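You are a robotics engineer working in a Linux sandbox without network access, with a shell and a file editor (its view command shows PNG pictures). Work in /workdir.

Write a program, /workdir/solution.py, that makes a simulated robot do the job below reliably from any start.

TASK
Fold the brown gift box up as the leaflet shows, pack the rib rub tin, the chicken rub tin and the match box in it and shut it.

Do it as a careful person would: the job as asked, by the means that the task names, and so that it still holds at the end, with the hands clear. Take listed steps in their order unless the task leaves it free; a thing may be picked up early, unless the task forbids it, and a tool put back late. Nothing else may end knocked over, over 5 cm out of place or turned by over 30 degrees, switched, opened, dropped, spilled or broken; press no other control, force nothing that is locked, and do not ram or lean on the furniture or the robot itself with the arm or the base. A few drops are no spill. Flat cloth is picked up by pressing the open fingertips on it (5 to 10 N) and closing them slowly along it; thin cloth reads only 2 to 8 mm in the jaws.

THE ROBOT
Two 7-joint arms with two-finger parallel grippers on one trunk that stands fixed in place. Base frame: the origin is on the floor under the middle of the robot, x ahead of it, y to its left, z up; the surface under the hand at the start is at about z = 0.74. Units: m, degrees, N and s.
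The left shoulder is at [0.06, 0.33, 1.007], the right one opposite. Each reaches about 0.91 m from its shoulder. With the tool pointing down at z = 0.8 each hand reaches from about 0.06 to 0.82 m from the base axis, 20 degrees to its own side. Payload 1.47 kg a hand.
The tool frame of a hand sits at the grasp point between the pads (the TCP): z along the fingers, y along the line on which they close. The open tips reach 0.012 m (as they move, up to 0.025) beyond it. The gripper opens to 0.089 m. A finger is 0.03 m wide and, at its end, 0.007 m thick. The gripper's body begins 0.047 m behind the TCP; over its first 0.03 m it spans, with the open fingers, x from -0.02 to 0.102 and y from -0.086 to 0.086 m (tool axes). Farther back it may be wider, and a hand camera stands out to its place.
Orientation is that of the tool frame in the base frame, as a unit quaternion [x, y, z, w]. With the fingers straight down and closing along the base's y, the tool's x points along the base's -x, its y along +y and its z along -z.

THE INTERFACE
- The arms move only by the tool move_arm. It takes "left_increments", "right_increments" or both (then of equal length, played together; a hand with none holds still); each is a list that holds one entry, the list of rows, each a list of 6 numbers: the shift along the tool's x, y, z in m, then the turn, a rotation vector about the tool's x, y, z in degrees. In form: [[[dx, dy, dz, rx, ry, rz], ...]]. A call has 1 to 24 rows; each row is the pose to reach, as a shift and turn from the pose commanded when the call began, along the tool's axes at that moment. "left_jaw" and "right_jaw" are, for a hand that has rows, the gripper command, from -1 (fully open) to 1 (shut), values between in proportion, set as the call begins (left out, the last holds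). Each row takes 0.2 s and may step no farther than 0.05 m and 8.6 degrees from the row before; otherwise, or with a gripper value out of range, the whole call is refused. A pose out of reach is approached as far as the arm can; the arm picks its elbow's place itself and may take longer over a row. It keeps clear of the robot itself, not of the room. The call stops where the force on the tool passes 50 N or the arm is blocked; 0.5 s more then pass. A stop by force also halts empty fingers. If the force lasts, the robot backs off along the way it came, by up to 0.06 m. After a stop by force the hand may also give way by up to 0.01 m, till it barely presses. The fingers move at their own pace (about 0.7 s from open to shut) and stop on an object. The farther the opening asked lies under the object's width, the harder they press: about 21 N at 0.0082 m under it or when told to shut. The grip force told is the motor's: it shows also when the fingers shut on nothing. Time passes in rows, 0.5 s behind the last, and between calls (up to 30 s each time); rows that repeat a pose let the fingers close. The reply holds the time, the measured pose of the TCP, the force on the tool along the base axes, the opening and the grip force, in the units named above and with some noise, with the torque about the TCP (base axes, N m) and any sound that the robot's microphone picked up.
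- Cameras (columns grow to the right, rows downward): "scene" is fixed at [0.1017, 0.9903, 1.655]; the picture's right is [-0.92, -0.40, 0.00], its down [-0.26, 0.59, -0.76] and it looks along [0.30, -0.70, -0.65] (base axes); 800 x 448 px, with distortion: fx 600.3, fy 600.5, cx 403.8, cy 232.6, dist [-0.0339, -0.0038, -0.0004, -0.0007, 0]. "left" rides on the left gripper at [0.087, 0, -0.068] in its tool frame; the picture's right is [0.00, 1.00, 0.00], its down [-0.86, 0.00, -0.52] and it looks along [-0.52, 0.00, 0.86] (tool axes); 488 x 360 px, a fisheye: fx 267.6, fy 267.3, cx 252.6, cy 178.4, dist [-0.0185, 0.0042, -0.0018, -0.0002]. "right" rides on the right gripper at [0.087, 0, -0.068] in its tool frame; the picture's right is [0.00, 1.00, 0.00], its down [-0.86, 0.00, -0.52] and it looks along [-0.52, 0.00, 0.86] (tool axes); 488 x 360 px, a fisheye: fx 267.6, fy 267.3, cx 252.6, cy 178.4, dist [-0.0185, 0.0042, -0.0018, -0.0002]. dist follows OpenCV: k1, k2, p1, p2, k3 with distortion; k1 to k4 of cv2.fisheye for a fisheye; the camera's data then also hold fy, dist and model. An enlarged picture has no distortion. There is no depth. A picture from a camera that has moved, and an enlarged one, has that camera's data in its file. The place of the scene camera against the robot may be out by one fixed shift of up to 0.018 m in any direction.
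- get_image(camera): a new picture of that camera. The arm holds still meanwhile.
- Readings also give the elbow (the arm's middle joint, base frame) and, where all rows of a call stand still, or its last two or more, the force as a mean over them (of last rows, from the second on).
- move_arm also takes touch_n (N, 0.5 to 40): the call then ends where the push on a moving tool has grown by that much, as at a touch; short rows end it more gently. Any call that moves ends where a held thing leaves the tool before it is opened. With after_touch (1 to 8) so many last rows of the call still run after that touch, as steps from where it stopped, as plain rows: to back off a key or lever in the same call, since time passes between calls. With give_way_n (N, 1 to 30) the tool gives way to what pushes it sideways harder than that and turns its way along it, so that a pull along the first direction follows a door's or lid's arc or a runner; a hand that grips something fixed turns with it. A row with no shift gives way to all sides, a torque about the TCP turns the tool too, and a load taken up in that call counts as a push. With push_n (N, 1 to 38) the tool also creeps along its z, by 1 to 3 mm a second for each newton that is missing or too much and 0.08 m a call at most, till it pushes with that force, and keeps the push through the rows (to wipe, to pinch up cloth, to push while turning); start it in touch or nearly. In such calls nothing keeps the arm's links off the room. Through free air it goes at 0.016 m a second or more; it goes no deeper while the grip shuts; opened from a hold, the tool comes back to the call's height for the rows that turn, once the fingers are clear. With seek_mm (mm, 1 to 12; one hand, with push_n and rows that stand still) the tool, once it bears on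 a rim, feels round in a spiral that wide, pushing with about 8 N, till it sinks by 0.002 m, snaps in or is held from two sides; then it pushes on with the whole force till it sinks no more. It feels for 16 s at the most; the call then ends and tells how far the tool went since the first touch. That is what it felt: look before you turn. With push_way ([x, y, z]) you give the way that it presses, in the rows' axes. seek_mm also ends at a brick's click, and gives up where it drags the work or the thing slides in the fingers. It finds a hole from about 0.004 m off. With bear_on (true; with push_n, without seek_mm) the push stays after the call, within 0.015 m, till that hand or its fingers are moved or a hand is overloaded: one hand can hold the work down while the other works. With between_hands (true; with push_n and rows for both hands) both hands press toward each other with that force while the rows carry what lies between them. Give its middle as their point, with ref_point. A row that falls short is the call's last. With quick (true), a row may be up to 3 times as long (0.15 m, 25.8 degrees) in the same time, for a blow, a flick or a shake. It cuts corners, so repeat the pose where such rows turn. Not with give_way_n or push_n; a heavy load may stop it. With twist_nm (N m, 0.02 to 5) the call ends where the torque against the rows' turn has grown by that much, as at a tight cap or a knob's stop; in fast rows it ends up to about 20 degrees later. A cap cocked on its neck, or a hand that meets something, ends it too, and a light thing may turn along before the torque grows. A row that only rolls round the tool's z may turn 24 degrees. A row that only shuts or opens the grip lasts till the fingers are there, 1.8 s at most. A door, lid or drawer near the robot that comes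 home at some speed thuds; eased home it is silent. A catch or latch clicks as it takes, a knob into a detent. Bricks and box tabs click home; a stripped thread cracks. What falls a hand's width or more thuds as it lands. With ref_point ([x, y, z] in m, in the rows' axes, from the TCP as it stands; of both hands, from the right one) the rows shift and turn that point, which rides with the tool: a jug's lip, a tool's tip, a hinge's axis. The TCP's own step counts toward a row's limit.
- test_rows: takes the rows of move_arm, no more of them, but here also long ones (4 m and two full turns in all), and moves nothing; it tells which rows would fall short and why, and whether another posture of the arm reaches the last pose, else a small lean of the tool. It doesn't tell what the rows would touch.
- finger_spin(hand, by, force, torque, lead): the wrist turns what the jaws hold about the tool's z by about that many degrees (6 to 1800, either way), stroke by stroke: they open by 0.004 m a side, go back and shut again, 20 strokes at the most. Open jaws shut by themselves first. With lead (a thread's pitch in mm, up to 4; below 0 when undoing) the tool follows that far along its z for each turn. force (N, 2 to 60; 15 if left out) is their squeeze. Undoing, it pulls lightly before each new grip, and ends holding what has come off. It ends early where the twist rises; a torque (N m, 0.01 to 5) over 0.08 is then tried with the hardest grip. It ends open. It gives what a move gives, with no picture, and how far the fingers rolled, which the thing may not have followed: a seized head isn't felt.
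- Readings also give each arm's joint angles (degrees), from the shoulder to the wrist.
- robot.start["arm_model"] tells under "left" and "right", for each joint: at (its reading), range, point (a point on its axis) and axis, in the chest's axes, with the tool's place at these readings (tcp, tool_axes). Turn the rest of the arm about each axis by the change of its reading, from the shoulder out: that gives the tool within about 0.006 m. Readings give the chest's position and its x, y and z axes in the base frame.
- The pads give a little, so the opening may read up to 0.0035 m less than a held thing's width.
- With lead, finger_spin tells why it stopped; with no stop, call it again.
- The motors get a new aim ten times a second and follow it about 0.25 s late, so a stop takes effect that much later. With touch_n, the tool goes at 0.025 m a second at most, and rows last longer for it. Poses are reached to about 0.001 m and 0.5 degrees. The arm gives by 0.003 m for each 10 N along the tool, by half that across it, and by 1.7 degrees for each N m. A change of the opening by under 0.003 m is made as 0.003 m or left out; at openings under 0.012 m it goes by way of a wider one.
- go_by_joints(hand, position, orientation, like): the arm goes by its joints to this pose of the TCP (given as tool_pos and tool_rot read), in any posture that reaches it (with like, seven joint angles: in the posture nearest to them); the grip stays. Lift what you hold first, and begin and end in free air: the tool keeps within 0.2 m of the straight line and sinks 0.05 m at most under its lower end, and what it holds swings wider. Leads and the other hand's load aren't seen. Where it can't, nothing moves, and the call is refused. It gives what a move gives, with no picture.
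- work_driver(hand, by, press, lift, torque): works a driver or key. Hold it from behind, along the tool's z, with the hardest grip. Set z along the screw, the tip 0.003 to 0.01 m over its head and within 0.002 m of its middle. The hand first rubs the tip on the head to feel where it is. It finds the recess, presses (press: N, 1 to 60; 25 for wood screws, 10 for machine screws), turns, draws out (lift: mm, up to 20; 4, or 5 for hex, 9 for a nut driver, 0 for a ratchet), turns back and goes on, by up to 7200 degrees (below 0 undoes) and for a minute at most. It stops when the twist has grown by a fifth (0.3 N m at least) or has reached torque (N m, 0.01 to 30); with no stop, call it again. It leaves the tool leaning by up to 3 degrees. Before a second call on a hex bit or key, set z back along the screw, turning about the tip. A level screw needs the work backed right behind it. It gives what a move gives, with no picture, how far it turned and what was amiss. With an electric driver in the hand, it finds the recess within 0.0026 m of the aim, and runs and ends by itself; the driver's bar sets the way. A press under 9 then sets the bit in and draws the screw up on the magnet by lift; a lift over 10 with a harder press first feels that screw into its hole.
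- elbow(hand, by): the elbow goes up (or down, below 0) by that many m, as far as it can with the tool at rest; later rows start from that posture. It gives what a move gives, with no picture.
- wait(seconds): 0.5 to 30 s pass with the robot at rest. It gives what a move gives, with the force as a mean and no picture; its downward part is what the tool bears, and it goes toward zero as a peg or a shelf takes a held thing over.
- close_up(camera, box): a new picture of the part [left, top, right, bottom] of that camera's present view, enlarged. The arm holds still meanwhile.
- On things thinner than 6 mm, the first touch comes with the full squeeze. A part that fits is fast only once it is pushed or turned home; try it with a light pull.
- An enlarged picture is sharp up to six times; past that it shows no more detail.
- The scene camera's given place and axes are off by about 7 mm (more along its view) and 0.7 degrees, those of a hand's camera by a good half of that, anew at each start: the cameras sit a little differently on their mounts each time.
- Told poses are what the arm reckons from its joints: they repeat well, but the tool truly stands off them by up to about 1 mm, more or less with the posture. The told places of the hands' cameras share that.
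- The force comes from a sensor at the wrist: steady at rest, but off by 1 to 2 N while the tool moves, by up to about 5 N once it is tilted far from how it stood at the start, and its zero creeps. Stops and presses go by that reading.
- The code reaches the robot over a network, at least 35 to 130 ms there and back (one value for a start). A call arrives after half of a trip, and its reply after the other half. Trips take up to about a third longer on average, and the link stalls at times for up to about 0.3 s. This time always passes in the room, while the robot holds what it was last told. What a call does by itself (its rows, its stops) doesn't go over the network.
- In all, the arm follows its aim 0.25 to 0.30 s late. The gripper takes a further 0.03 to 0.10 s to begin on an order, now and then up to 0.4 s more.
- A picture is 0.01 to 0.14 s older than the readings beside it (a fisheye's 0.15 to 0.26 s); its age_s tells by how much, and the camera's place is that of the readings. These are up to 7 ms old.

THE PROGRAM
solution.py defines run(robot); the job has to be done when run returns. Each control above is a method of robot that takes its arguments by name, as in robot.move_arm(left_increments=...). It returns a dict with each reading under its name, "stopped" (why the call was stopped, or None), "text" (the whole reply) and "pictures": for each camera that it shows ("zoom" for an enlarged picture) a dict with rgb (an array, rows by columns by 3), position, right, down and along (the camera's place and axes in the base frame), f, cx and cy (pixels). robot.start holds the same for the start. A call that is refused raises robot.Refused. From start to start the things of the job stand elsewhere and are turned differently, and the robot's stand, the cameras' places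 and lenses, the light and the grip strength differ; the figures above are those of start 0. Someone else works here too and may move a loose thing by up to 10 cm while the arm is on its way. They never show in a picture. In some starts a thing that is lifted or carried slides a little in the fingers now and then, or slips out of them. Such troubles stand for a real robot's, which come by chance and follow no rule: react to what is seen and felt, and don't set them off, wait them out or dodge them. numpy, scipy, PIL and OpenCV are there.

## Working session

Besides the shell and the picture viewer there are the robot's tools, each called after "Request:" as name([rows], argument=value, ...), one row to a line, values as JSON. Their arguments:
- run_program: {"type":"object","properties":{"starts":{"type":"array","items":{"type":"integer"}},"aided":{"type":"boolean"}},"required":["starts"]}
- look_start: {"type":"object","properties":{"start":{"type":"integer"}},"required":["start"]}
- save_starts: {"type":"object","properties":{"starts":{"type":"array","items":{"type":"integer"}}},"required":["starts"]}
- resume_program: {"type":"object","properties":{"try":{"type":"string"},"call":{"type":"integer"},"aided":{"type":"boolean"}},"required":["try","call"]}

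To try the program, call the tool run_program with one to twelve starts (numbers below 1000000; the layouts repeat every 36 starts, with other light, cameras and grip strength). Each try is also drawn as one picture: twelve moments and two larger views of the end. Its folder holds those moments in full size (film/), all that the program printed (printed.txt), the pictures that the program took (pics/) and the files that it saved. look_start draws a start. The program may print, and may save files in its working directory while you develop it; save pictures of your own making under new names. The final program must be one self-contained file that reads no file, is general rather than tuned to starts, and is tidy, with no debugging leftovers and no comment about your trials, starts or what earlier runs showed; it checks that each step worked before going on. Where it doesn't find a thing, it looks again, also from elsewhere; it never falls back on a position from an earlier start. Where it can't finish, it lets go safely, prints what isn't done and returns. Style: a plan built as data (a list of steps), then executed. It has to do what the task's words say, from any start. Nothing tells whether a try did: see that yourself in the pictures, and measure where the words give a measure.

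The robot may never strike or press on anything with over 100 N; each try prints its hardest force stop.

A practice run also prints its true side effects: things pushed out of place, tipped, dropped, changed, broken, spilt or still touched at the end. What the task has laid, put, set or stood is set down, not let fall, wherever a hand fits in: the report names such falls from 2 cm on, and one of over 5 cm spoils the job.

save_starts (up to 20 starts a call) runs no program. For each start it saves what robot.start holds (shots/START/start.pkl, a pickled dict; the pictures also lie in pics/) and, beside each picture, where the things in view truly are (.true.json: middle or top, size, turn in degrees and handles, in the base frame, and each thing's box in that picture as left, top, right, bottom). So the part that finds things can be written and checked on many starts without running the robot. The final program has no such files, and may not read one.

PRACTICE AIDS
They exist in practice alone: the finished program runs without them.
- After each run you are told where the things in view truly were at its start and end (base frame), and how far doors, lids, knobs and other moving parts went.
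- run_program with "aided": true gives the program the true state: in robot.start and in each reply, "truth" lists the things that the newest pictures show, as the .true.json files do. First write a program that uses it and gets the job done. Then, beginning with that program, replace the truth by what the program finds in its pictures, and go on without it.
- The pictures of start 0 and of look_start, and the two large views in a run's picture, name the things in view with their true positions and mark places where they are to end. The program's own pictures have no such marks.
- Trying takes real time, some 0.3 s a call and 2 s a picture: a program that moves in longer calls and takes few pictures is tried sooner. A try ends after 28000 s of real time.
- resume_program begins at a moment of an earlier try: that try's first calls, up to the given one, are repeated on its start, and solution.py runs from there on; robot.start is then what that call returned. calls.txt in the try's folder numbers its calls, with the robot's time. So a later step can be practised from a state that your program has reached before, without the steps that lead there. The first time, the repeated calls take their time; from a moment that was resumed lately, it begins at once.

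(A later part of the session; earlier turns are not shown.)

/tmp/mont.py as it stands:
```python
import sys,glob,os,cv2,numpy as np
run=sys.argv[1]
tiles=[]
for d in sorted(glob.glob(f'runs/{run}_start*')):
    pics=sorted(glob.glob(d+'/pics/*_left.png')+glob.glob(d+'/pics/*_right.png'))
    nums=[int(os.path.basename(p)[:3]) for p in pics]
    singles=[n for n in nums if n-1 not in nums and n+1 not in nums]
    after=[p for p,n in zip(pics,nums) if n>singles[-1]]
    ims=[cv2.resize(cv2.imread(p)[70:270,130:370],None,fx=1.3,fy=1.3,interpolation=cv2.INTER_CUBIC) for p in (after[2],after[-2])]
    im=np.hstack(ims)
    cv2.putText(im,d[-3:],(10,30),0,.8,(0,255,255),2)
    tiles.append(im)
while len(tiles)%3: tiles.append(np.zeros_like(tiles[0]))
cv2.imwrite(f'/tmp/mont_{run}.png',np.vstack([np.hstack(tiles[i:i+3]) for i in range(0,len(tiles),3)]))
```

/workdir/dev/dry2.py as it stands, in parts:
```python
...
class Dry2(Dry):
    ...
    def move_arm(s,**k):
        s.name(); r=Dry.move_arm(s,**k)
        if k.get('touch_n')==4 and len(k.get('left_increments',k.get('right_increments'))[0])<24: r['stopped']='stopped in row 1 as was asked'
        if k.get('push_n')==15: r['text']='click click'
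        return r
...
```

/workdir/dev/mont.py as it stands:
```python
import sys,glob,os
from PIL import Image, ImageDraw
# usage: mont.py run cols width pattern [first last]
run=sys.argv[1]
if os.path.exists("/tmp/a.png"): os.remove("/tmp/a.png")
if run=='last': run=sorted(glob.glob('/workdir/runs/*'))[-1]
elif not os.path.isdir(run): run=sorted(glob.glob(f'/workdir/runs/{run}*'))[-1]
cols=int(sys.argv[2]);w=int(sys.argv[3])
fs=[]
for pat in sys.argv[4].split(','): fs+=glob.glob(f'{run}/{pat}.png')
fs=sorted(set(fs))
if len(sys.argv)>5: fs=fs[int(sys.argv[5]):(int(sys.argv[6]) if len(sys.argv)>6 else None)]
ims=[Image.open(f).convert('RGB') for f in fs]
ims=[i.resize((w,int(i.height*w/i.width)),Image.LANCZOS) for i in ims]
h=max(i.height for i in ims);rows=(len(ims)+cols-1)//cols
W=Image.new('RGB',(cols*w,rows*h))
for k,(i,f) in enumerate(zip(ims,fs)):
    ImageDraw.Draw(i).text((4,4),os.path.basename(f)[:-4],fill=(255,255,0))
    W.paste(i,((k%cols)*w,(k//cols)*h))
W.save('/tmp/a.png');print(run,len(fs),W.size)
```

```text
truly, parts that move: brown gift box right lid wing turns from 90 (shut) to 0 (open) degrees: 0 at the start, 0 to 166.9 on the way, 89.2 at the end; brown gift box tuck flap turns from 90 (shut) to 0 (open) degrees: -0 at the start, -0.1 to 107.5 on the way, 89.6 at the end; brown gift box lid turns from 90 (shut) to 0 (open) degrees: -0 at the start, -6.1 to 90 on the way, 90 at the end; brown gift box right back ear turns from 90 (shut) to 0 (open) degrees: 0 at the start, -0.9 to 171.4 on the way, 89.6 at the end; brown gift box front wall turns from 90 (shut) to 0 (open) degrees: 0 at the start, 0 to 91 on the way, 89.3 at the end; brown gift box back wall turns from 90 (shut) to 0 (open) degrees: -0 at the start, -0 to 91.1 on the way, 91 at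 the end; brown gift box left front ear turns from 90 (shut) to 0 (open) degrees: -0 at the start, -1 to 172 on the way, 89.6 at the end; brown gift box right front ear turns from 90 (shut) to 0 (open) degrees: -0 at the start, -1 to 172 on the way, 89.6 at the end
The box is folded, packed and shut.

start 242: the program ran to its end; ended at 599 s after 347 calls; force stops 0; side effects: none; picture: runs/078_start242/film.png
truly, at the start (base frame, m): brown gift box middle [0.424, -0.085, 0.741], turned -95.0 degrees; rib rub tin middle [0.359, -0.442, 0.748], turned 83.0 degrees; brown gift box inside top [0.428, -0.086, 0.743], turned -95.0 degrees; chicken rub tin middle [0.564, -0.36, 0.748], turned -38.0 degrees; match box middle [0.371, 0.321, 0.748], turned 35.0 degrees; brown gift box left wall top middle [0.441, 0.099, 0.741], turned to 0.0 degrees (shut 90.0, open 0.0); brown gift box left inner wall middle [0.444, 0.138, 0.741], turned to 0.0 degrees (shut 90.0, open 0.0); brown gift box left back ear middle [0.538, 0.04, 0.741], turned to 0.0 degrees (shut 90.0, open 0.0); brown gift box left outer wall middle [0.437, 0.059, 0.741], turned to 0.0 degrees (shut 90.0, open 0.0); brown gift box left lid wing middle [0.64, 0.02, 0.741], turned to 0.0 degrees (shut 90.0, open 0.0); brown gift box left front ear middle [0.335, 0.058, 0.741], turned to -0.0 degrees (shut 90.0, open 0.0); brown gift box right inner wall middle [0.404, -0.309, 0.741], turned to 0.0 degrees (shut 90.0, open 0.0); brown gift box right wall top middle [0.407, -0.27, 0.741], turned to 0.0 degrees (shut 90.0, open 0.0); brown gift box back wall middle [0.527, -0.095, 0.741], turned to -0.0 degrees (shut 90.0, open 0.0); brown gift box right outer wall middle [0.411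, -0.23, 0.741], turned to -0.0 degrees (shut 90.0, open 0.0); brown gift box right back ear middle [0.513, -0.229, 0.741], turned to 0.0 degrees (shut 90.0, open 0.0)
truly, at the end (base frame, m): brown gift box right wall top middle [0.474, -0.106, 0.815], turned to 87.2 degrees (shut 90.0, open 0.0); brown gift box left wall top middle [0.475, 0.104, 0.815], turned to 87.2 degrees (shut 90.0, open 0.0); brown gift box right lid wing middle [0.474, -0.098, 0.786], turned to 89.2 degrees (shut 90.0, open 0.0); brown gift box right outer wall middle [0.474, -0.109, 0.778], turned to 89.6 degrees (shut 90.0, open 0.0); brown gift box left lid wing middle [0.475, 0.097, 0.786], turned to 89.2 degrees (shut 90.0, open 0.0); brown gift box left outer wall middle [0.475, 0.108, 0.778], turned to 89.6 degrees (shut 90.0, open 0.0); brown gift box left inner wall middle [0.475, 0.101, 0.779], turned to 92.2 degrees (shut 90.0, open 0.0); brown gift box front wall middle [0.407, 0.0, 0.778], turned to 89.3 degrees (shut 90.0, open 0.0); brown gift box lid middle [0.475, -0.001, 0.814], turned to 89.5 degrees (shut 90.0, open 0.0)
truly, parts that move: brown gift box left wall top turns from 90 (shut) to 0 (open) degrees: 0 at the start, 0 to 99.5 on the way, 87.2 at the end; brown gift box left inner wall turns from 90 (shut) to 0 (open) degrees: 0 at the start, 0 to 109.9 on the way, 92.2 at the end; brown gift box left back ear turns from 90 (shut) to 0 (open) degrees: 0 at the start, -5.1 to 163.9 on the way, 89.6 at the end; brown gift box left outer wall turns from 90 (shut) to 0 (open) degrees: 0 at the start, 0 to 90.3 on the way, 89.6 at the end; brown gift box left lid wing turns from 90 (shut) to 0 (open) degrees: 0 at the start, -0.3 to 163.1 on the way, 89.2 at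 the end; brown gift box left front ear turns from 90 (shut) to 0 (open) degrees: -0 at the start, -1 to 172 on the way, 89.6 at the end; brown gift box right inner wall turns from 90 (shut) to 0 (open) degrees: 0 at the start, 0 to 108.5 on the way, 92.2 at the end; brown gift box right wall top turns from 90 (shut) to 0 (open) degrees: 0 at the start, 0 to 99.5 on the way, 87.2 at the end
The box is folded, packed and shut.

start 243: the program ran to its end; ended at 558 s after 337 calls; force stops 0; side effects: none; picture: runs/078_start243/film.png
truly, at the start (base frame, m): brown gift box middle [0.368, 0.007, 0.741], turned -99.0 degrees; rib rub tin middle [0.357, -0.435, 0.748], turned -63.0 degrees; brown gift box inside top [0.372, 0.007, 0.743], turned -99.0 degrees; chicken rub tin middle [0.654, -0.258, 0.748], turned -59.0 degrees; match box middle [0.491, 0.308, 0.748], turned 164.0 degrees; brown gift box left back ear middle [0.489, 0.125, 0.741], turned to 0.0 degrees (shut 90.0, open 0.0); brown gift box left outer wall middle [0.39, 0.151, 0.741], turned to 0.0 degrees (shut 90.0, open 0.0); brown gift box left wall top middle [0.396, 0.19, 0.741], turned to 0.0 degrees (shut 90.0, open 0.0); brown gift box left lid wing middle [0.589, 0.099, 0.741], turned to 0.0 degrees (shut 90.0, open 0.0); brown gift box left inner wall middle [0.402, 0.229, 0.741], turned to 0.0 degrees (shut 90.0, open 0.0); brown gift box back wall middle [0.47, -0.008, 0.741], turned to -0.0 degrees (shut 90.0, open 0.0); brown gift box right inner wall middle [0.333, -0.214, 0.741], turned to 0.0 degrees (shut 90.0, open 0.0); brown gift box right wall top middle [0.339, -0.175, 0.741], turned to 0.0 degrees (shut 90.0, open 0.0); brown gift box right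 back ear middle [0.447, -0.142, 0.741], turned to 0.0 degrees (shut 90.0, open 0.0); brown gift box right outer wall middle [0.345, -0.136, 0.741], turned to -0.0 degrees (shut 90.0, open 0.0); brown gift box lid middle [0.57, -0.024, 0.741], turned to -0.0 degrees (shut 90.0, open 0.0)
truly, at the end (base frame, m): brown gift box left wall top middle [0.475, 0.105, 0.815], turned to 87.0 degrees (shut 90.0, open 0.0); brown gift box right wall top middle [0.474, -0.105, 0.815], turned to 87.3 degrees (shut 90.0, open 0.0); brown gift box left outer wall middle [0.475, 0.109, 0.778], turned to 89.6 degrees (shut 90.0, open 0.0); brown gift box right outer wall middle [0.474, -0.108, 0.778], turned to 89.6 degrees (shut 90.0, open 0.0); brown gift box left lid wing middle [0.475, 0.097, 0.786], turned to 89.2 degrees (shut 90.0, open 0.0); brown gift box left inner wall middle [0.475, 0.101, 0.779], turned to 92.4 degrees (shut 90.0, open 0.0); brown gift box right inner wall middle [0.474, -0.101, 0.779], turned to 92.1 degrees (shut 90.0, open 0.0); brown gift box front wall middle [0.408, 0.0, 0.778], turned to 89.3 degrees (shut 90.0, open 0.0); brown gift box lid middle [0.475, 0.0, 0.813], turned to 90.1 degrees (shut 90.0, open 0.0); brown gift box back wall middle [0.541, 0.0, 0.778], turned to 91.0 degrees (shut 90.0, open 0.0)
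truly, parts that move: brown gift box left back ear turns from 90 (shut) to 0 (open) degrees: 0 at the start, -5.9 to 165.9 on the way, 89.6 at the end; brown gift box left outer wall turns from 90 (shut) to 0 (open) degrees: 0 at the start, -0.1 to 90.3 on the way, 89.6 at the end; brown gift box left wall top turns from 90 (shut) to 0 (open) degrees: 0 at the start, 0 to 99.4 on the way, 87 at the end; brown gift box left lid wing turns from 90 (shut) to 0 (open) degrees: 0 at the start, -0.7 to 165.1 on the way, 89.2 at the end; brown gift box left inner wall turns from 90 (shut) to 0 (open) degrees: 0 at the start, 0 to 109.3 on the way, 92.4 at the end; brown gift box back wall turns from 90 (shut) to 0 (open) degrees: -0 at the start, -0 to 91.1 on the way, 91 at the end; brown gift box right inner wall turns from 90 (shut) to 0 (open) degrees: 0 at the start, 0 to 109.7 on the way, 92.1 at the end; brown gift box right wall top turns from 90 (shut) to 0 (open) degrees: 0 at the start, 0 to 99.6 on the way, 87.3 at the end
The box is folded, packed and shut.

start 244: the program ran to its end; ended at 587 s after 361 calls; force stops 0; side effects: none; picture: runs/078_start244/film.png
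truly, at the start (base frame, m): brown gift box middle [0.418, 0.101, 0.741], turned -76.0 degrees; rib rub tin middle [0.35, -0.205, 0.748], turned 141.0 degrees; brown gift box inside top [0.422, 0.102, 0.743], turned -76.0 degrees; chicken rub tin middle [0.566, -0.268, 0.748], turned 12.0 degrees; match box middle [0.412, 0.515, 0.748], turned 3.0 degrees; brown gift box right inner wall middle [0.473, -0.116, 0.741], turned to 0.0 degrees (shut 90.0, open 0.0); brown gift box right wall top middle [0.463, -0.078, 0.741], turned to 0.0 degrees (shut 90.0, open 0.0); brown gift box right outer wall middle [0.453, -0.039, 0.741], turned to -0.0 degrees (shut 90.0, open 0.0); brown gift box right front ear middle [0.352, -0.054, 0.741], turned to -0.0 degrees (shut 90.0, open 0.0); brown gift box right back ear middle [0.55, -0.005, 0.741], turned to 0.0 degrees (shut 90.0, open 0.0); brown gift box left outer wall middle [0.383, 0.242, 0.741], turned to 0.0 degrees (shut 90.0, open 0.0); brown gift box left wall top middle [0.373, 0.281, 0.741], turned to 0.0 degrees (shut 90.0, open 0.0); brown gift box left inner wall middle [0.364, 0.319, 0.741], turned to 0.0 degrees (shut 90.0, open 0.0); brown gift box left back ear middle [0.484, 0.257, 0.741], turned to 0.0 degrees (shut 90.0, open 0.0); brown gift box left front ear middle [0.287, 0.208, 0.741], turned to -0.0 degrees (shut 90.0, open 0.0); brown gift box front wall middle [0.318, 0.076, 0.741], turned to 0.0 degrees (shut 90.0, open 0.0)
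truly, at the end (base frame, m): brown gift box left wall top middle [0.478, 0.105, 0.815], turned to 87.2 degrees (shut 90.0, open 0.0); brown gift box right wall top middle [0.478, -0.105, 0.815], turned to 87.6 degrees (shut 90.0, open 0.0); brown gift box left lid wing middle [0.478, 0.097, 0.786], turned to 89.2 degrees (shut 90.0, open 0.0); brown gift box left outer wall middle [0.478, 0.109, 0.778], turned to 89.6 degrees (shut 90.0, open 0.0); brown gift box right lid wing middle [0.478, -0.097, 0.786], turned to 89.2 degrees (shut 90.0, open 0.0); brown gift box right outer wall middle [0.478, -0.109, 0.778], turned to 89.6 degrees (shut 90.0, open 0.0); brown gift box right inner wall middle [0.478, -0.101, 0.779], turned to 91.8 degrees (shut 90.0, open 0.0); brown gift box tuck flap middle [0.414, 0.0, 0.78], turned to 90.0 degrees (shut 90.0, open 0.0); brown gift box front wall middle [0.411, 0.0, 0.778], turned to 89.3 degrees (shut 90.0, open 0.0); brown gift box lid middle [0.478, 0.0, 0.814], turned to 89.7 degrees (shut 90.0, open 0.0); brown gift box back wall middle [0.544, 0.0, 0.778], turned to 91.0 degrees (shut 90.0, open 0.0)
truly, parts that move: brown gift box right inner wall turns from 90 (shut) to 0 (open) degrees: 0 at the start, 0 to 109.5 on the way, 91.8 at the end; brown gift box right wall top turns from 90 (shut) to 0 (open) degrees: 0 at the start, 0 to 99.7 on the way, 87.6 at the end; brown gift box right outer wall turns from 90 (shut) to 0 (open) degrees: -0 at the start, -0 to 90.3 on the way, 89.6 at the end; brown gift box right front ear turns from 90 (shut) to 0 (open) degrees: -0 at the start, -0.9 to 172 on the way, 89.6 at the end; brown gift box right back ear turns from 90 (shut) to 0 (open) degrees: 0 at the start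, -1 to 170.3 on the way, 89.6 at the end; brown gift box left outer wall turns from 90 (shut) to 0 (open) degrees: 0 at the start, 0 to 90.3 on the way, 89.6 at the end; brown gift box left wall top turns from 90 (shut) to 0 (open) degrees: 0 at the start, 0 to 99.5 on the way, 87.2 at the end; brown gift box left inner wall turns from 90 (shut) to 0 (open) degrees: 0 at the start, 0 to 108.9 on the way, 92.2 at the end
Could not bring the blank to the table's edge: the right hand did not get hold of the chicken rub tin.
The box is folded, packed and shut.

start 245: the program ran to its end; ended at 556 s after 328 calls; force stops 0; side effects: none; picture: runs/078_start245/film.png
truly, at the start (base frame, m): brown gift box middle [0.335, 0.004, 0.741], turned -90.0 degrees; rib rub tin middle [0.338, -0.36, 0.748], turned 118.0 degrees; brown gift box inside top [0.339, 0.004, 0.743], turned -90.0 degrees; chicken rub tin middle [0.476, -0.265, 0.748], turned 109.0 degrees; match box middle [0.496, 0.364, 0.748], turned -151.0 degrees; brown gift box left back ear middle [0.438, 0.138, 0.741], turned to 0.0 degrees (shut 90.0, open 0.0); brown gift box left lid wing middle [0.541, 0.127, 0.741], turned to 0.0 degrees (shut 90.0, open 0.0); brown gift box left outer wall middle [0.336, 0.149, 0.741], turned to 0.0 degrees (shut 90.0, open 0.0); brown gift box left wall top middle [0.337, 0.189, 0.741], turned to 0.0 degrees (shut 90.0, open 0.0); brown gift box left inner wall middle [0.337, 0.228, 0.741], turned to 0.0 degrees (shut 90.0, open 0.0); brown gift box back wall middle [0.439, 0.003, 0.741], turned to -0.0 degrees (shut 90.0, open 0.0); brown gift box lid middle [0.54, 0.002, 0.741], turned to -0.0 degrees (shut 90.0, open 0.0); brown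 gift box left front ear middle [0.235, 0.14, 0.741], turned to -0.0 degrees (shut 90.0, open 0.0); brown gift box right inner wall middle [0.334, -0.22, 0.741], turned to 0.0 degrees (shut 90.0, open 0.0); brown gift box right back ear middle [0.436, -0.132, 0.741], turned to 0.0 degrees (shut 90.0, open 0.0); brown gift box right lid wing middle [0.54, -0.122, 0.741], turned to 0.0 degrees (shut 90.0, open 0.0)
truly, at the end (base frame, m): brown gift box left wall top middle [0.477, 0.105, 0.815], turned to 87.3 degrees (shut 90.0, open 0.0); brown gift box right wall top middle [0.477, -0.106, 0.815], turned to 87.4 degrees (shut 90.0, open 0.0); brown gift box left lid wing middle [0.477, 0.097, 0.786], turned to 89.2 degrees (shut 90.0, open 0.0); brown gift box left outer wall middle [0.477, 0.108, 0.778], turned to 89.6 degrees (shut 90.0, open 0.0); brown gift box right lid wing middle [0.477, -0.098, 0.786], turned to 89.2 degrees (shut 90.0, open 0.0); brown gift box right outer wall middle [0.477, -0.109, 0.778], turned to 89.6 degrees (shut 90.0, open 0.0); brown gift box left inner wall middle [0.477, 0.101, 0.779], turned to 92.1 degrees (shut 90.0, open 0.0); brown gift box right inner wall middle [0.477, -0.102, 0.779], turned to 92.0 degrees (shut 90.0, open 0.0); brown gift box front wall middle [0.41, -0.001, 0.778], turned to 89.3 degrees (shut 90.0, open 0.0); brown gift box lid middle [0.477, 0.0, 0.814], turned to 89.9 degrees (shut 90.0, open 0.0); brown gift box back wall middle [0.543, 0.0, 0.778], turned to 91.0 degrees (shut 90.0, open 0.0)
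truly, parts that move: brown gift box left back ear turns from 90 (shut) to 0 (open) degrees: 0 at the start, -4.8 to 165.9 on the way, 89.6 at the end; brown gift box left lid wing turns from 90 (shut) to 0 (open) degrees: 0 at the start, -0.6 to 164.3 on the way, 89.2 at the end; brown gift box left outer wall turns from 90 (shut) to 0 (open) degrees: 0 at the start, -0.2 to 90.3 on the way, 89.6 at the end; brown gift box left wall top turns from 90 (shut) to 0 (open) degrees: 0 at the start, 0 to 99.7 on the way, 87.3 at the end; brown gift box left inner wall turns from 90 (shut) to 0 (open) degrees: 0 at the start, 0 to 109.3 on the way, 92.1 at the end; brown gift box back wall turns from 90 (shut) to 0 (open) degrees: -0 at the start, -0 to 91.1 on the way, 91 at the end; brown gift box lid turns from 90 (shut) to 0 (open) degrees: -0 at the start, -6.1 to 89.9 on the way, 89.9 at the end; brown gift box left front ear turns from 90 (shut) to 0 (open) degrees: -0 at the start, -1 to 172 on the way, 89.6 at the end
The box is folded, packed and shut.

start 246: the program ran to its end; ended at 597 s after 358 calls; force stops 0; side effects: none; picture: runs/078_start246/film.png
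truly, at the start (base frame, m): brown gift box middle [0.421, 0.055, 0.741], turned -128.0 degrees; rib rub tin middle [0.488, -0.408, 0.748], turned 164.0 degrees; brown gift box inside top [0.424, 0.053, 0.743], turned -128.0 degrees; chicken rub tin middle [0.314, -0.27, 0.748], turned 10.0 degrees; match box middle [0.361, 0.353, 0.748], turned -9.0 degrees; brown gift box left inner wall middle [0.558, 0.233, 0.741], turned to 0.0 degrees (shut 90.0, open 0.0); brown gift box left wall top middle [0.534, 0.202, 0.741], turned to 0.0 degrees (shut 90.0, open 0.0); brown gift box left outer wall middle [0.509, 0.17, 0.741], turned to 0.0 degrees (shut 90.0, open 0.0); brown gift box left back ear middle [0.584, 0.1, 0.741], turned to 0.0 degrees (shut 90.0, open 0.0); brown gift box left front ear middle [0.423, 0.224, 0.741], turned to -0.0 degrees (shut 90.0, open 0.0); brown gift box right lid wing middle [0.507, -0.169, 0.741], turned to 0.0 degrees (shut 90.0, open 0.0); brown gift box left lid wing middle [0.659, 0.028, 0.741], turned to 0.0 degrees (shut 90.0, open 0.0); brown gift box tuck flap middle [0.66, -0.13, 0.741], turned to -0.0 degrees (shut 90.0, open 0.0); brown gift box back wall middle [0.502, -0.008, 0.741], turned to -0.0 degrees (shut 90.0, open 0.0); brown gift box front wall middle [0.339, 0.118, 0.741], turned to 0.0 degrees (shut 90.0, open 0.0); brown gift box right back ear middle [0.419, -0.114, 0.741], turned to 0.0 degrees (shut 90.0, open 0.0)
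truly, at the end (base frame, m): brown gift box right wall top middle [0.479, -0.107, 0.815], turned to 87.7 degrees (shut 90.0, open 0.0); brown gift box left wall top middle [0.477, 0.104, 0.815], turned to 87.4 degrees (shut 90.0, open 0.0); brown gift box right lid wing middle [0.479, -0.099, 0.786], turned to 89.2 degrees (shut 90.0, open 0.0); brown gift box right outer wall middle [0.479, -0.11, 0.778], turned to 89.6 degrees (shut 90.0, open 0.0); brown gift box left lid wing middle [0.478, 0.096, 0.786], turned to 89.2 degrees (shut 90.0, open 0.0); brown gift box left outer wall middle [0.477, 0.107, 0.778], turned to 89.6 degrees (shut 90.0, open 0.0); brown gift box right inner wall middle [0.479, -0.103, 0.779], turned to 91.8 degrees (shut 90.0, open 0.0); brown gift box left inner wall middle [0.478, 0.1, 0.779], turned to 92.0 degrees (shut 90.0, open 0.0); brown gift box tuck flap middle [0.414, -0.002, 0.78], turned to 89.9 degrees (shut 90.0, open 0.0); brown gift box front wall middle [0.411, -0.002, 0.778], turned to 89.3 degrees (shut 90.0, open 0.0); brown gift box lid middle [0.479, -0.002, 0.814], turned to 89.8 degrees (shut 90.0, open 0.0); brown gift box back wall middle [0.544, -0.001, 0.778], turned to 91.0 degrees (shut 90.0, open 0.0)
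truly, parts that move: brown gift box left inner wall turns from 90 (shut) to 0 (open) degrees: 0 at the start, 0 to 109 on the way, 92 at the end; brown gift box left wall top turns from 90 (shut) to 0 (open) degrees: 0 at the start, 0 to 99.7 on the way, 87.4 at the end; brown gift box left outer wall turns from 90 (shut) to 0 (open) degrees: 0 at the start, -0.2 to 90.3 on the way, 89.6 at the end; brown gift box left back ear turns from 90 (shut) to 0 (open) degrees: 0 at the start, -5.7 to 165.8 on the way, 89.6 at the end; brown gift box left front ear turns from 90 (shut) to 0 (open) degrees: -0 at the start, -0.9 to 172 on the way, 89.6 at the end; brown gift box right lid wing turns from 90 (shut) to 0 (open) degrees: 0 at the start, 0 to 167.4 on the way, 89.2 at the end; brown gift box left lid wing turns from 90 (shut) to 0 (open) degrees: 0 at the start, 0 to 164.4 on the way, 89.2 at the end; brown gift box tuck flap turns from 90 (shut) to 0 (open) degrees: -0 at the start, -0.1 to 106.2 on the way, 89.9 at the end
The box is folded, packed and shut.

start 247: the program ran to its end; ended at 594 s after 359 calls; force stops 0; side effects: none; picture: runs/078_start247/film.png
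truly, at the start (base frame, m): brown gift box middle [0.524, 0.003, 0.741], turned -61.0 degrees; rib rub tin middle [0.431, -0.243, 0.748], turned 158.0 degrees; brown gift box inside top [0.527, 0.005, 0.743], turned -61.0 degrees; chicken rub tin middle [0.575, -0.365, 0.748], turned 172.0 degrees; match box middle [0.46, 0.326, 0.748], turned 138.0 degrees; brown gift box left inner wall middle [0.417, 0.2, 0.741], turned to 0.0 degrees (shut 90.0, open 0.0); brown gift box left wall top middle [0.435, 0.165, 0.741], turned to 0.0 degrees (shut 90.0, open 0.0); brown gift box left outer wall middle [0.454, 0.13, 0.741], turned to 0.0 degrees (shut 90.0, open 0.0); brown gift box right front ear middle [0.499, -0.165, 0.741], turned to -0.0 degrees (shut 90.0, open 0.0); brown gift box left front ear middle [0.37, 0.073, 0.741], turned to -0.0 degrees (shut 90.0, open 0.0); brown gift box left back ear middle [0.549, 0.17, 0.741], turned to 0.0 degrees (shut 90.0, open 0.0); brown gift box front wall middle [0.434, -0.046, 0.741], turned to 0.0 degrees (shut 90.0, open 0.0); brown gift box right outer wall middle [0.593, -0.125, 0.741], turned to -0.0 degrees (shut 90.0, open 0.0); brown gift box right wall top middle [0.612, -0.16, 0.741], turned to 0.0 degrees (shut 90.0, open 0.0); brown gift box left lid wing middle [0.644, 0.21, 0.741], turned to 0.0 degrees (shut 90.0, open 0.0); brown gift box right inner wall middle [0.631, -0.194, 0.741], turned to 0.0 degrees (shut 90.0, open 0.0)
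truly, at the end (base frame, m): brown gift box middle [0.478, 0.0, 0.741], turned -90.0 degrees; brown gift box right wall top middle [0.477, -0.105, 0.815], turned to 87.1 degrees (shut 90.0, open 0.0); brown gift box left wall top middle [0.478, 0.105, 0.815], turned to 86.8 degrees (shut 90.0, open 0.0); brown gift box right lid wing middle [0.477, -0.097, 0.786], turned to 89.2 degrees (shut 90.0, open 0.0); brown gift box right outer wall middle [0.477, -0.109, 0.778], turned to 89.6 degrees (shut 90.0, open 0.0); brown gift box left lid wing middle [0.478, 0.097, 0.786], turned to 89.2 degrees (shut 90.0, open 0.0); brown gift box left outer wall middle [0.478, 0.108, 0.778], turned to 89.6 degrees (shut 90.0, open 0.0); brown gift box right inner wall middle [0.477, -0.101, 0.779], turned to 92.3 degrees (shut 90.0, open 0.0); brown gift box left inner wall middle [0.478, 0.101, 0.779], turned to 92.6 degrees (shut 90.0, open 0.0); brown gift box tuck flap middle [0.414, 0.0, 0.78], turned to 90.0 degrees (shut 90.0, open 0.0); brown gift box front wall middle [0.411, 0.0, 0.778], turned to 89.2 degrees (shut 90.0, open 0.0); brown gift box lid middle [0.478, 0.0, 0.814], turned to 89.7 degrees (shut 90.0, open 0.0); brown gift box back wall middle [0.543, 0.0, 0.778], turned to 91.0 degrees (shut 90.0, open 0.0)
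truly, parts that move: brown gift box left inner wall turns from 90 (shut) to 0 (open) degrees: 0 at the start, 0 to 108.6 on the way, 92.6 at the end; brown gift box left wall top turns from 90 (shut) to 0 (open) degrees: 0 at the start, 0 to 99.8 on the way, 86.8 at the end; brown gift box left outer wall turns from 90 (shut) to 0 (open) degrees: 0 at the start, 0 to 90.3 on the way, 89.6 at the end; brown gift box right front ear turns from 90 (shut) to 0 (open) degrees: -0 at the start, -1 to 172 on the way, 89.6 at the end; brown gift box left front ear turns from 90 (shut) to 0 (open) degrees: -0 at the start, -1 to 172 on the way, 89.6 at the end; brown gift box left back ear turns from 90 (shut) to 0 (open) degrees: 0 at the start, -5 to 165.8 on the way, 89.6 at the end; brown gift box front wall turns from 90 (shut) to 0 (open) degrees: 0 at the start, 0 to 90.6 on the way, 89.2 at the end; brown gift box right outer wall turns from 90 (shut) to 0 (open) degrees: -0 at the start, -0 to 90.3 on the way, 89.6 at the end
The box is folded, packed and shut.
```

```bash
cd /workdir && sed -i 's/singles\[-1\]\]/[s for s in singles if not (s+2 in nums and s+2 in singles or s-2 in singles)][-1]]/' /tmp/mont.py && python3 /tmp/mont.py 078; cat runs/*_start220/printed.txt; grep -n -i "force\|stop" runs/078_start236/calls.txt | head; sed -n 40,85p runs/078_start236/calls.txt | cut -c1-260; cat dev/seq.py; cat dev/rep.py
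```

```text
Could not raise the front wall: the arm was stopped in row 1 (left hand): the force on the tool passed its limit at 50 N (the readings are from after the stop); the commanded pose is now the measured one.
The box is folded, packed and shut.
40 54.9 s move_arm
41 56.1 s wait
42 56.2 s get_image
43 56.4 s get_image
44 58.8 s move_arm
45 60.0 s move_arm
46 62.3 s move_arm
47 67.0 s move_arm
48 68.3 s move_arm
49 70.7 s move_arm
50 71.8 s wait
51 72.1 s get_image
52 72.3 s get_image
53 74.6 s move_arm
54 75.9 s move_arm
55 78.2 s move_arm
56 80.4 s move_arm
57 81.7 s move_arm
58 83.8 s move_arm
59 84.9 s wait
60 85.0 s get_image
61 85.2 s get_image
62 87.9 s move_arm
63 89.2 s move_arm
64 91.4 s move_arm
65 95.7 s move_arm
66 97.0 s move_arm
67 99.4 s move_arm
68 100.6 s wait
69 100.7 s get_image
70 100.9 s get_image
71 104.3 s move_arm
72 106.6 s move_arm
73 108.1 s move_arm
74 111.1 s go_by_joints
75 113.0 s move_arm
76 116.1 s move_arm
77 117.2 s move_arm
78 118.2 s move_arm
79 119.2 s move_arm
80 121.3 s move_arm
81 123.8 s go_by_joints
82 126.8 s go_by_joints
83 128.0 s wait
84 128.1 s get_image
85 128.3 s get_image
"""seq.py RUN_DIR t0 t1 : hand camera pictures between two times, with call numbers"""
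import sys,glob,os,cv2,numpy as np
d,t0,t1=sys.argv[1],float(sys.argv[2]),float(sys.argv[3])
calls=[l.split() for l in open(d+'/calls.txt') if l.strip() and l.split()[0].isdigit()]
gi=[(int(c[0]),float(c[1])) for c in calls if c[3]=='get_image']
pics=[p for p in sorted(glob.glob(d+'/pics/*_left.png')+glob.glob(d+'/pics/*_right.png')) if not os.path.basename(p).startswith('000')]
assert len(gi)==len(pics),(len(gi),len(pics))
tiles=[]
for (n,t),p in zip(gi,pics):
    if t0<=t<=t1:
        im=cv2.imread(p); cv2.putText(im,f'{n} {t:.0f}s {os.path.basename(p)[:-4]}',(10,25),0,.7,(0,255,255),2); tiles.append(im)
while len(tiles)%4: tiles.append(np.zeros_like(tiles[0]))
cv2.imwrite('/tmp/seq.png',np.vstack([np.hstack(tiles[i:i+4]) for i in range(0,len(tiles),4)]))
"""rep.py RUN [first last] [-v]: a try's log in short."""
import sys,json,glob,numpy as np
from scipy.spatial.transform import Rotation as Rot
def load(run):
    run=(glob.glob(f'/workdir/runs/{run}') or sorted(glob.glob(f'/workdir/runs/{run}*')))[-1]; return run,[json.loads(l.replace('"at": []','"at": ["x"]')) for l in open(run+'/log.jsonl')]
short=lambda n:''.join(w[0] for w in n.split())
def tr(e): return {t['name'].replace('brown gift box ',''):t for t in e.get('truth') or []}
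def angles(T): return {short(n):round(t['now']) for n,t in T.items() if 'now' in t}
def tyaw(T):
    for a,c in (('left outer wall','right outer wall'),):
        if a in T and c in T: d=np.array(T[c]['pivot'])-T[a]['pivot']; return np.degrees(np.arctan2(d[1],d[0]))
    return T['brown gift box']['yaw']
yaw=lambda b:np.degrees(np.arctan2(b['R'][1][0],b['R'][0][0])); wrap=lambda a,p=360:(a+p/2)%p-p/2
I=lambda v:np.round(v).astype(int).tolist()
if __name__=='__main__':
    run,L=load(sys.argv[1]); nums=[int(a) for a in sys.argv[2:] if a.isdigit()]; a,b=(nums+[0,99][len(nums):]); v='-v' in sys.argv
    lastn=-1; T={}; step=0; shown={}; print(run)
    for e in L:
        if e['kind']=='step':
            step=e['step']
            if a<=step<=b: print(f"## {step} {e['what']} t={e['t']:.0f} n={e['n']}")
        if e['kind']=='call': now=tr(e); T.update(now)
        if not a<=step<b: continue
        if e['kind']=='refused': print('  REFUSED',e['at'],e['why'][:150])
        if e['kind']=='look' and (e['n']!=lastn or e['fits']>1):
            lastn=e['n']
            t=T.get('brown gift box'); B=e['box']; A=angles(T); ch={k:x for k,x in A.items() if abs(x-shown.get(k,0))>2}; shown.update(ch)
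            print(f"  #{e['n']} look {e['found']}/{e['wrong']}"+(f" x{e['fits']}" if e['fits']>1 else ''),*(['at',I(np.array(B['c'][:2])*1000),round(yaw(B))] if B else ['NONE']),*(['err',I((np.array(B['c'][:2])-t['centre'][:2])*1000),f"{wrap(yaw(B)-tyaw(T)):.1f}",
                  ' '.join(f"{k[:2]}{B['a'][k]-T[n]['now']:+.0f}" for k,n in (('front','front wall'),('back','back wall'),('lid','lid'),('flap','tuck flap')) if k in B['a'] and n in T and abs(B['a'][k]-T[n]['now'])>2.5)] if B and t else []),'|',' '.join(f'{k}={x}' for k,x in ch.items()))
        if e['kind']=='packed' and e['at'] is not None:
            t,bb=T[e['name']],T['brown gift box']; y=np.radians(tyaw(T)); d=(np.array(t['centre'])-bb['centre'])*1000
            print(f"  #{e['n']} {short(e['name'])} packed",I(e['at']),'true',I([np.cos(y)*d[0]+np.sin(y)*d[1],-np.sin(y)*d[0]+np.cos(y)*d[1],d[2],wrap(t['yaw']-tyaw(T)-90,180)]))
        if e['kind']=='inhand':
            c=np.array(e['item']['c']); t=min([T[n] for n in ('match box','rib rub tin','chicken rub tin') if n in T],key=lambda t:np.linalg.norm(t['centre']-c))
            print(f"  #{e['n']} in hand {e['found']}/{e['wrong']} moved",I((c-e['guess']['c'])*1000),'err',I((c+[0,0,0.008]-t['centre'])*1000),'tilt',t['tilt'])
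        if e['kind']=='item':
            t=T.get(e['name']); B=e['item']; print(f"  #{e['n']} {short(e['name'])}",max(e['fits'],default=None),*(['at',I(np.array(B['c'][:2])*1000)] if B else ['NONE']),*(['err',I((np.array(B['c'][:2])-t['centre'][:2])*1000),f"{wrap(yaw(B)-t['yaw'],180):.0f}"] if B and t else []))
        if e['kind']=='call' and e['call'] in('move_arm','go_by_joints'):
            r=e['r']; out=[]; odd=r['stopped'] and not e['at'][0].startswith('set_down') or e['heard'] and 'heard' in e['heard'][-1]
            for h in ('left','right'):
                p=np.array(e['aim'][h][:3]); R=Rot.from_quat(e['aim'][h][3:]); k=e['args']
                if h+'_increments' in k: row=np.array(k[h+'_increments']); p,R=p+R.apply(row[:3]),R*Rot.from_rotvec(row[3:],degrees=True)
                elif k.get('hand')==h: p,R=np.array(k['position']),Rot.from_quat(k['orientation'])
                else: continue
                err=(np.array(r[h+'_tool_pos'])-p)*1000; ang=np.degrees((R.inv()*Rot.from_quat(r[h+'_tool_rot'])).magnitude()); F=np.array(r[h+'_contact_force']); q=np.array(r[h+'_joint angles'])
                bad=('push_n' not in k and (np.linalg.norm(err)>(9 if 'touch_n' in k else 6) or np.linalg.norm(F)>12)) or ang>2.5 or np.abs(q[[0,2,4,6]]).max()>172
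                odd=odd or bad; out.append(f"{h[0]} e={I(err)} {ang:.1f} F={I(F)} o={r[h+'_opening']*1000:.1f}"+(f' q={I(q)}' if bad else ''))
            if v or odd:
                A=angles(now); ch={k:x for k,x in A.items() if abs(x-shown.get(k,0))>2}; shown.update(ch); t=now.get('brown gift box')
                print(f"  #{e['n']} {r['time']:.0f}s {e['at'][0]}",' '.join(out),(r['stopped'] or '')[11:70],*[h for h in e['heard'] if 'heard' in h],'|',*([I(np.array(t['centre'])*1000),t['yaw']] if t and v else []),' '.join(f'{k}={x}' for k,x in ch.items()))
```

View /tmp/mont_078.png

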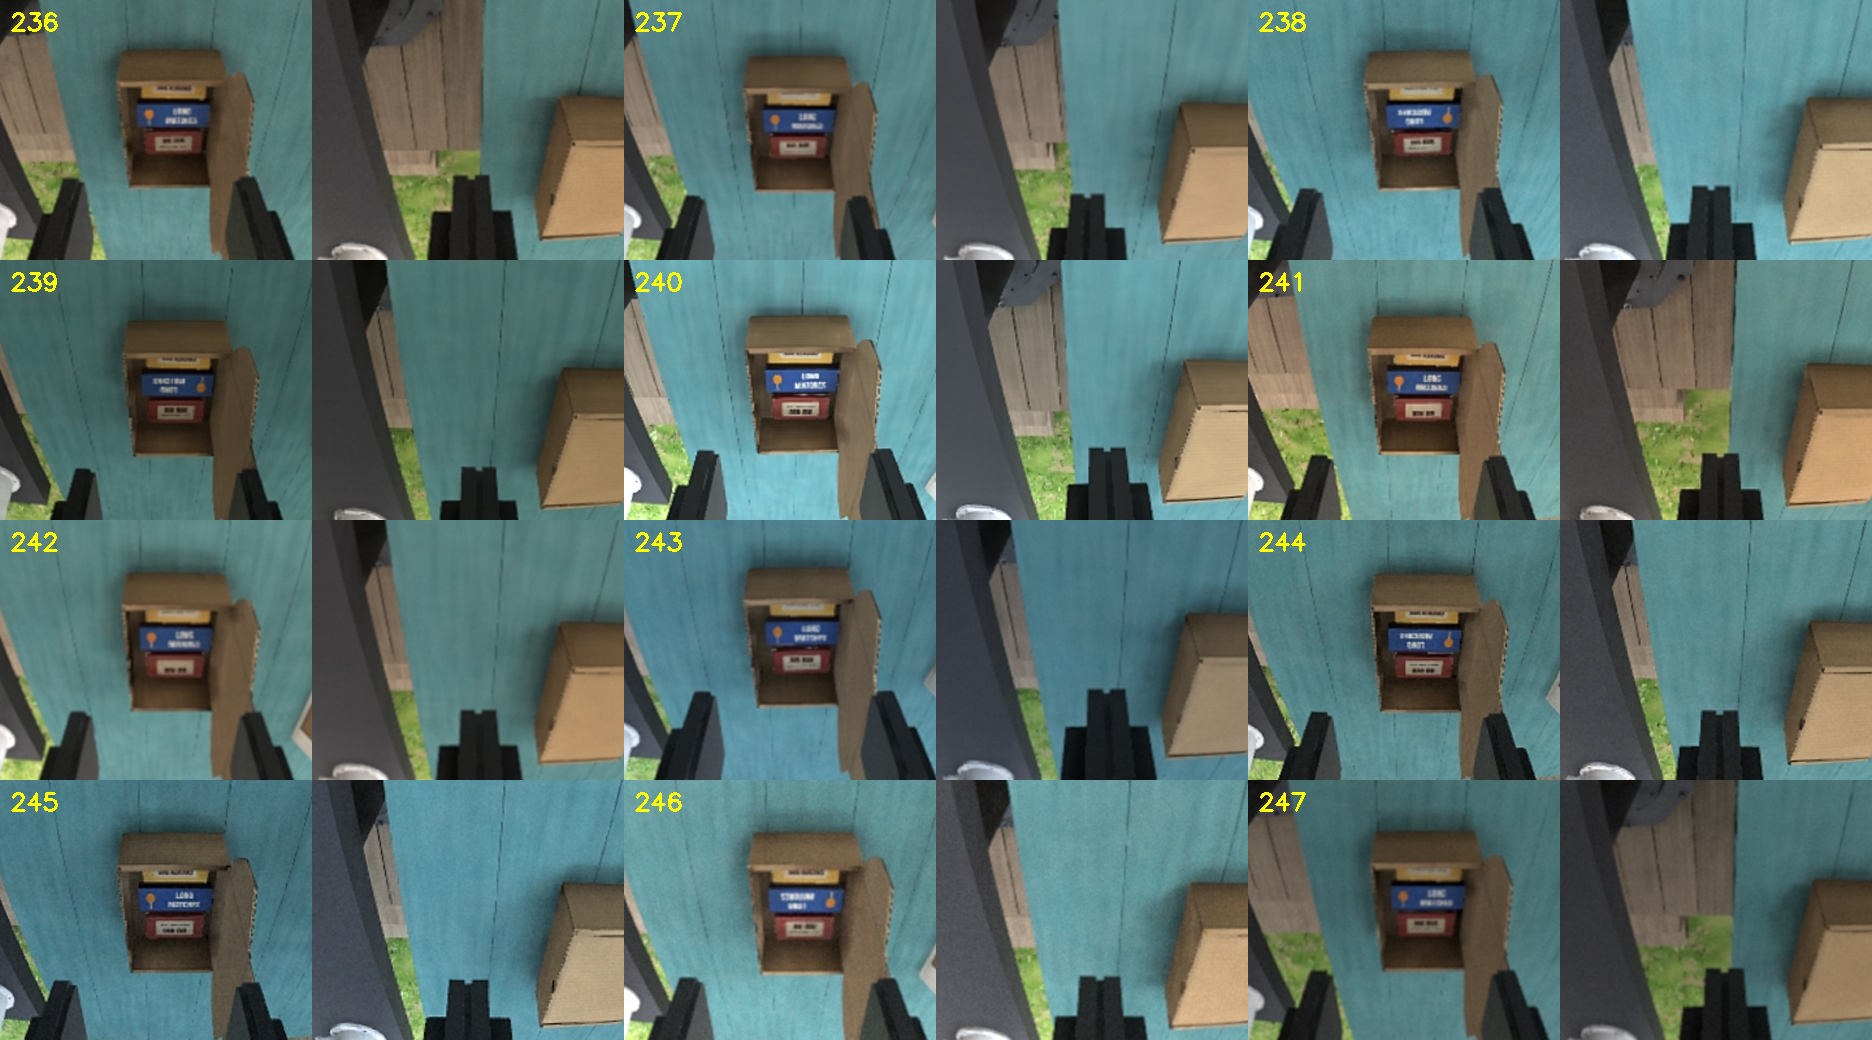

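```bash
cd /workdir && sed -n 40,70p runs/074_start220/calls.txt | tr '\n' ';'; echo; grep -n "go_by_joints" runs/074_start220/calls.txt | head -20 | tr '\n' ';'; cat > solution.py <<'E'
import numpy as np
def show(r, tag):
    T={t['name'].replace('brown gift box ',''):t for t in r.get('truth') or []}
    print(tag, round(r['time'],1), r.get('stopped'), 'L', np.round(r['left_tool_pos'],4), np.round(r['left_contact_force'],1), np.round(r['left_torque'],2), round(r['left_opening'],4),
          'R', np.round(r['right_tool_pos'],4), np.round(r['right_contact_force'],1), round(r['right_opening'],4), r['right_grip_force'],
          {k:(t.get('now'),t['centre']) for k,t in T.items() if k in('front wall','brown gift box')})
def run(robot):
    show(robot.start,'start'); print(robot.start['text'][:600])
    for o in (0.046,0.034,0.022,0.012,0):
        r=robot.move_arm(right_increments=[[[0,0,0,0,0,0]]], right_jaw=1-2*o/0.0889)
        show(r,o)
        if r['stopped']: break
    robot.get_image(camera='left'); robot.get_image(camera='right'); robot.get_image(camera='scene')
E
```

```text
40 49.6 s move_arm;41 50.9 s go_by_joints;42 56.0 s go_by_joints;43 57.0 s wait;44 57.1 s get_image;45 57.2 s get_image;46 59.8 s move_arm;47 61.0 s move_arm;48 63.2 s move_arm;49 67.8 s move_arm;50 69.0 s move_arm;51 71.1 s move_arm;52 72.2 s wait;53 72.3 s get_image;54 72.4 s get_image;55 75.9 s move_arm;56 77.9 s move_arm;57 80.1 s move_arm;58 85.5 s move_arm;59 88.9 s move_arm;60 90.0 s move_arm;61 92.2 s move_arm;62 93.3 s wait;63 93.4 s get_image;64 93.7 s get_image;65 96.1 s move_arm;66 97.4 s move_arm;67 99.6 s move_arm;68 101.4 s move_arm;69 102.6 s move_arm;70 105.6 s move_arm;
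2:2 2.5 s go_by_joints;3:3 4.7 s go_by_joints;19:19 21.1 s go_by_joints;30:30 35.6 s go_by_joints;41:41 50.9 s go_by_joints;42:42 56.0 s go_by_joints;77:77 116.6 s go_by_joints;84:84 128.5 s go_by_joints;85:85 131.6 s go_by_joints;101:101 156.0 s go_by_joints;111:111 171.9 s go_by_joints;120:120 184.9 s go_by_joints;129:129 214.2 s go_by_joints;133:133 218.0 s go_by_joints;137:137 228.1 s go_by_joints;141:141 233.1 s go_by_joints;145:145 246.3 s go_by_joints;151:151 254.1 s go_by_joints;155:155 258.9 s go_by_joints;161:161 269.3 s go_by_joints;
```

Request:
resume_program(try="078_start236", call=76, aided=true)

```text
start 236: the program ran to its end; ended at 122 s after 8 calls; force stops 0; side effects: rub box is still touched; rub box front is still touched; picture: runs/079_start236/film.png
truly, at the start (base frame, m): brown gift box middle [0.524, -0.086, 0.741], turned -69.0 degrees; rib rub tin middle [0.479, -0.416, 0.748], turned -34.0 degrees; brown gift box inside top [0.528, -0.085, 0.743], turned -69.0 degrees; chicken rub tin middle [0.677, -0.383, 0.748], turned -3.0 degrees; match box middle [0.565, 0.23, 0.748], turned -167.0 degrees; brown gift box left wall top middle [0.459, 0.086, 0.741], turned to 0.0 degrees (shut 90.0, open 0.0); brown gift box left outer wall middle [0.473, 0.049, 0.741], turned to 0.0 degrees (shut 90.0, open 0.0); brown gift box left inner wall middle [0.445, 0.123, 0.741], turned to 0.0 degrees (shut 90.0, open 0.0); brown gift box left back ear middle [0.571, 0.076, 0.741], turned to 0.0 degrees (shut 90.0, open 0.0); brown gift box left front ear middle [0.381, 0.004, 0.741], turned to -0.0 degrees (shut 90.0, open 0.0); brown gift box left lid wing middle [0.672, 0.103, 0.741], turned to 0.0 degrees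 (shut 90.0, open 0.0); brown gift box back wall middle [0.621, -0.05, 0.741], turned to -0.0 degrees (shut 90.0, open 0.0); brown gift box right front ear middle [0.478, -0.249, 0.741], turned to -0.0 degrees (shut 90.0, open 0.0); brown gift box front wall middle [0.428, -0.123, 0.741], turned to 0.0 degrees (shut 90.0, open 0.0); brown gift box lid middle [0.715, -0.013, 0.741], turned to -0.0 degrees (shut 90.0, open 0.0); brown gift box right outer wall middle [0.576, -0.222, 0.741], turned to -0.0 degrees (shut 90.0, open 0.0)
truly, at the end (base frame, m): brown gift box middle [0.443, 0.085, 0.741], turned -90.0 degrees; rib rub tin middle [0.479, -0.416, 0.748], turned -34.0 degrees; brown gift box inside top [0.447, 0.085, 0.743], turned -90.0 degrees; chicken rub tin middle [0.677, -0.383, 0.748], turned -3.0 degrees; brown gift box front wall middle [0.36, 0.085, 0.774], turned to 64.0 degrees (shut 90.0, open 0.0); brown gift box right front ear middle [0.361, -0.05, 0.773], turned to 0.1 degrees (shut 90.0, open 0.0); brown gift box left outer wall middle [0.442, 0.23, 0.742], turned to 0.1 degrees (shut 90.0, open 0.0); brown gift box left front ear middle [0.361, 0.22, 0.773], turned to 0.0 degrees (shut 90.0, open 0.0); brown gift box back wall middle [0.546, 0.086, 0.741], turned to 0.0 degrees (shut 90.0, open 0.0); brown gift box left wall top middle [0.442, 0.27, 0.742], turned to -0.0 degrees (shut 90.0, open 0.0); brown gift box left back ear middle [0.544, 0.221, 0.742], turned to 0.0 degrees (shut 90.0, open 0.0); brown gift box right outer wall middle [0.443, -0.06, 0.742], turned to 0.0 degrees (shut 90.0, open 0.0); brown gift box right wall top middle [0.443, -0.099, 0.742], turned to -0.0 degrees (shut 90.0, open 0.0); brown gift box left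 inner wall middle [0.442, 0.31, 0.742], turned to -0.0 degrees (shut 90.0, open 0.0); brown gift box right inner wall middle [0.443, -0.139, 0.742], turned to 0.0 degrees (shut 90.0, open 0.0); brown gift box right back ear middle [0.545, -0.049, 0.742], turned to 0.1 degrees (shut 90.0, open 0.0)
truly, parts that move: brown gift box left wall top turns from 90 (shut) to 0 (open) degrees: 0 at the start, 0 to 0 on the way, -0 at the end; brown gift box left outer wall turns from 90 (shut) to 0 (open) degrees: 0 at the start, 0 to 0.1 on the way, 0.1 at the end; brown gift box left inner wall turns from 90 (shut) to 0 (open) degrees: 0 at the start, 0 to 0 on the way, -0 at the end; brown gift box left back ear turns from 90 (shut) to 0 (open) degrees: 0 at the start, 0 to 0 on the way, 0 at the end; brown gift box left front ear turns from 90 (shut) to 0 (open) degrees: -0 at the start, -0 to -0 on the way, 0 at the end; brown gift box left lid wing turns from 90 (shut) to 0 (open) degrees: 0 at the start, 0 to 0 on the way, 0 at the end; brown gift box back wall turns from 90 (shut) to 0 (open) degrees: -0 at the start, -0 to -0 on the way, 0 at the end; brown gift box right front ear turns from 90 (shut) to 0 (open) degrees: -0 at the start, -0 to 0.1 on the way, 0.1 at the end
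start 116.1 None L [0.4397 0.1364 0.759 ] [-1.2  1.3 18.6] [ 0.2  -0.25  0.28] 0.0827 R [0.3392 0.0161 0.805 ] [-6.8 -3.2 -0.4] 0.0593 3.5 {'brown gift box': (None, [0.441, 0.086, 0.741]), 'front wall': (37.4, [0.346, 0.087, 0.764])}
time: 116.1
left_tool_pos: [0.4397, 0.1364, 0.759]
left_tool_rot: [0.997, -0.009, -0.077, 0.001]
left_contact_force: [-1.2, 1.3, 18.6]
left_still pressing with: 20
left_torque: [0.2, -0.25, 0.28]
left_opening: 0.0827
left_grip_force: 9.5
left_joint angles: [17.4, 18.8, 8.1, 130.6, 1.9, 38.7, 22.6]
left_elbow: [0.1949, 0.28, 1.268]
right_tool_pos: [0.3392, 0.0161, 0.805]
right_tool_rot: [0.704, 0.685, 0.128, 0.137]
right_contact_force: [-6.8, -3.2, -0.4]
right_torque: [-0.02, 0.08, 0.16]
right_opening: 0.0593
right_grip_force: 3.5
right_joint angles: [57.8, 7.9, -3.0, 140.9, -43.9, 26.0, 5.3]
r
0.046 117.2 None L [0.44   0.1364 0.7586] [-0.1  1.9 19.7] [ 0.18 -0.26  0.21] 0.0832 R [0.3402 0.0173 0.8061] [-5.7 -0.7  0. ] 0.0473 2.7 {'brown gift box': (None, [0.442, 0.086, 0.741]), 'front wall': (42.4, [0.349, 0.086, 0.766])}
0.034 118.2 None L [0.4401 0.1363 0.7586] [ 0.4  1.5 19.6] [ 0.2  -0.25  0.25] 0.0832 R [0.3406 0.0176 0.8066] [-4.2 -0.3  0. ] 0.0351 2.0 {'brown gift box': (None, [0.443, 0.085, 0.741]), 'front wall': (47.2, [0.352, 0.085, 0.768])}
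0.022 119.3 None L [0.4401 0.1363 0.7586] [ 0.4  1.5 19.4] [ 0.19 -0.27  0.25] 0.0832 R [0.3404 0.018  0.8067] [-4.6 -0.2  0.1] 0.0229 2.3 {'brown gift box': (None, [0.443, 0.085, 0.741]), 'front wall': (52.3, [0.354, 0.085, 0.77])}
0.012 120.4 None L [0.4401 0.1363 0.7586] [ 0.4  1.6 19.4] [ 0.17 -0.27  0.23] 0.0832 R [0.3404 0.0183 0.8062] [-4.3 -0.1  0.3] 0.0125 2.2 {'brown gift box': (None, [0.443, 0.085, 0.741]), 'front wall': (56.4, [0.357, 0.085, 0.772])}
0 121.5 None L [0.4399 0.1363 0.7585] [-0.6  1.7 20.4] [ 0.17 -0.27  0.14] 0.0832 R [0.3446 0.0186 0.8088] [2.  0.4 2.9] 0.0039 25.6 {'brown gift box': (None, [0.443, 0.085, 0.741]), 'front wall': (64.0, [0.36, 0.085, 0.774])}
```

```bash
cd /workdir && cat > solution.py <<'E'
import numpy as np
def run(robot):
    r=robot.start
    print(r['text'][:1200]); print(r.get('stopped'))
    print([(t['name'],t.get('now'),t['centre']) for t in r.get('truth') or [] if t['name'] in ('brown gift box','brown gift box front wall')])
    robot.get_image(camera='scene')
E
```

```text
(no output)
```

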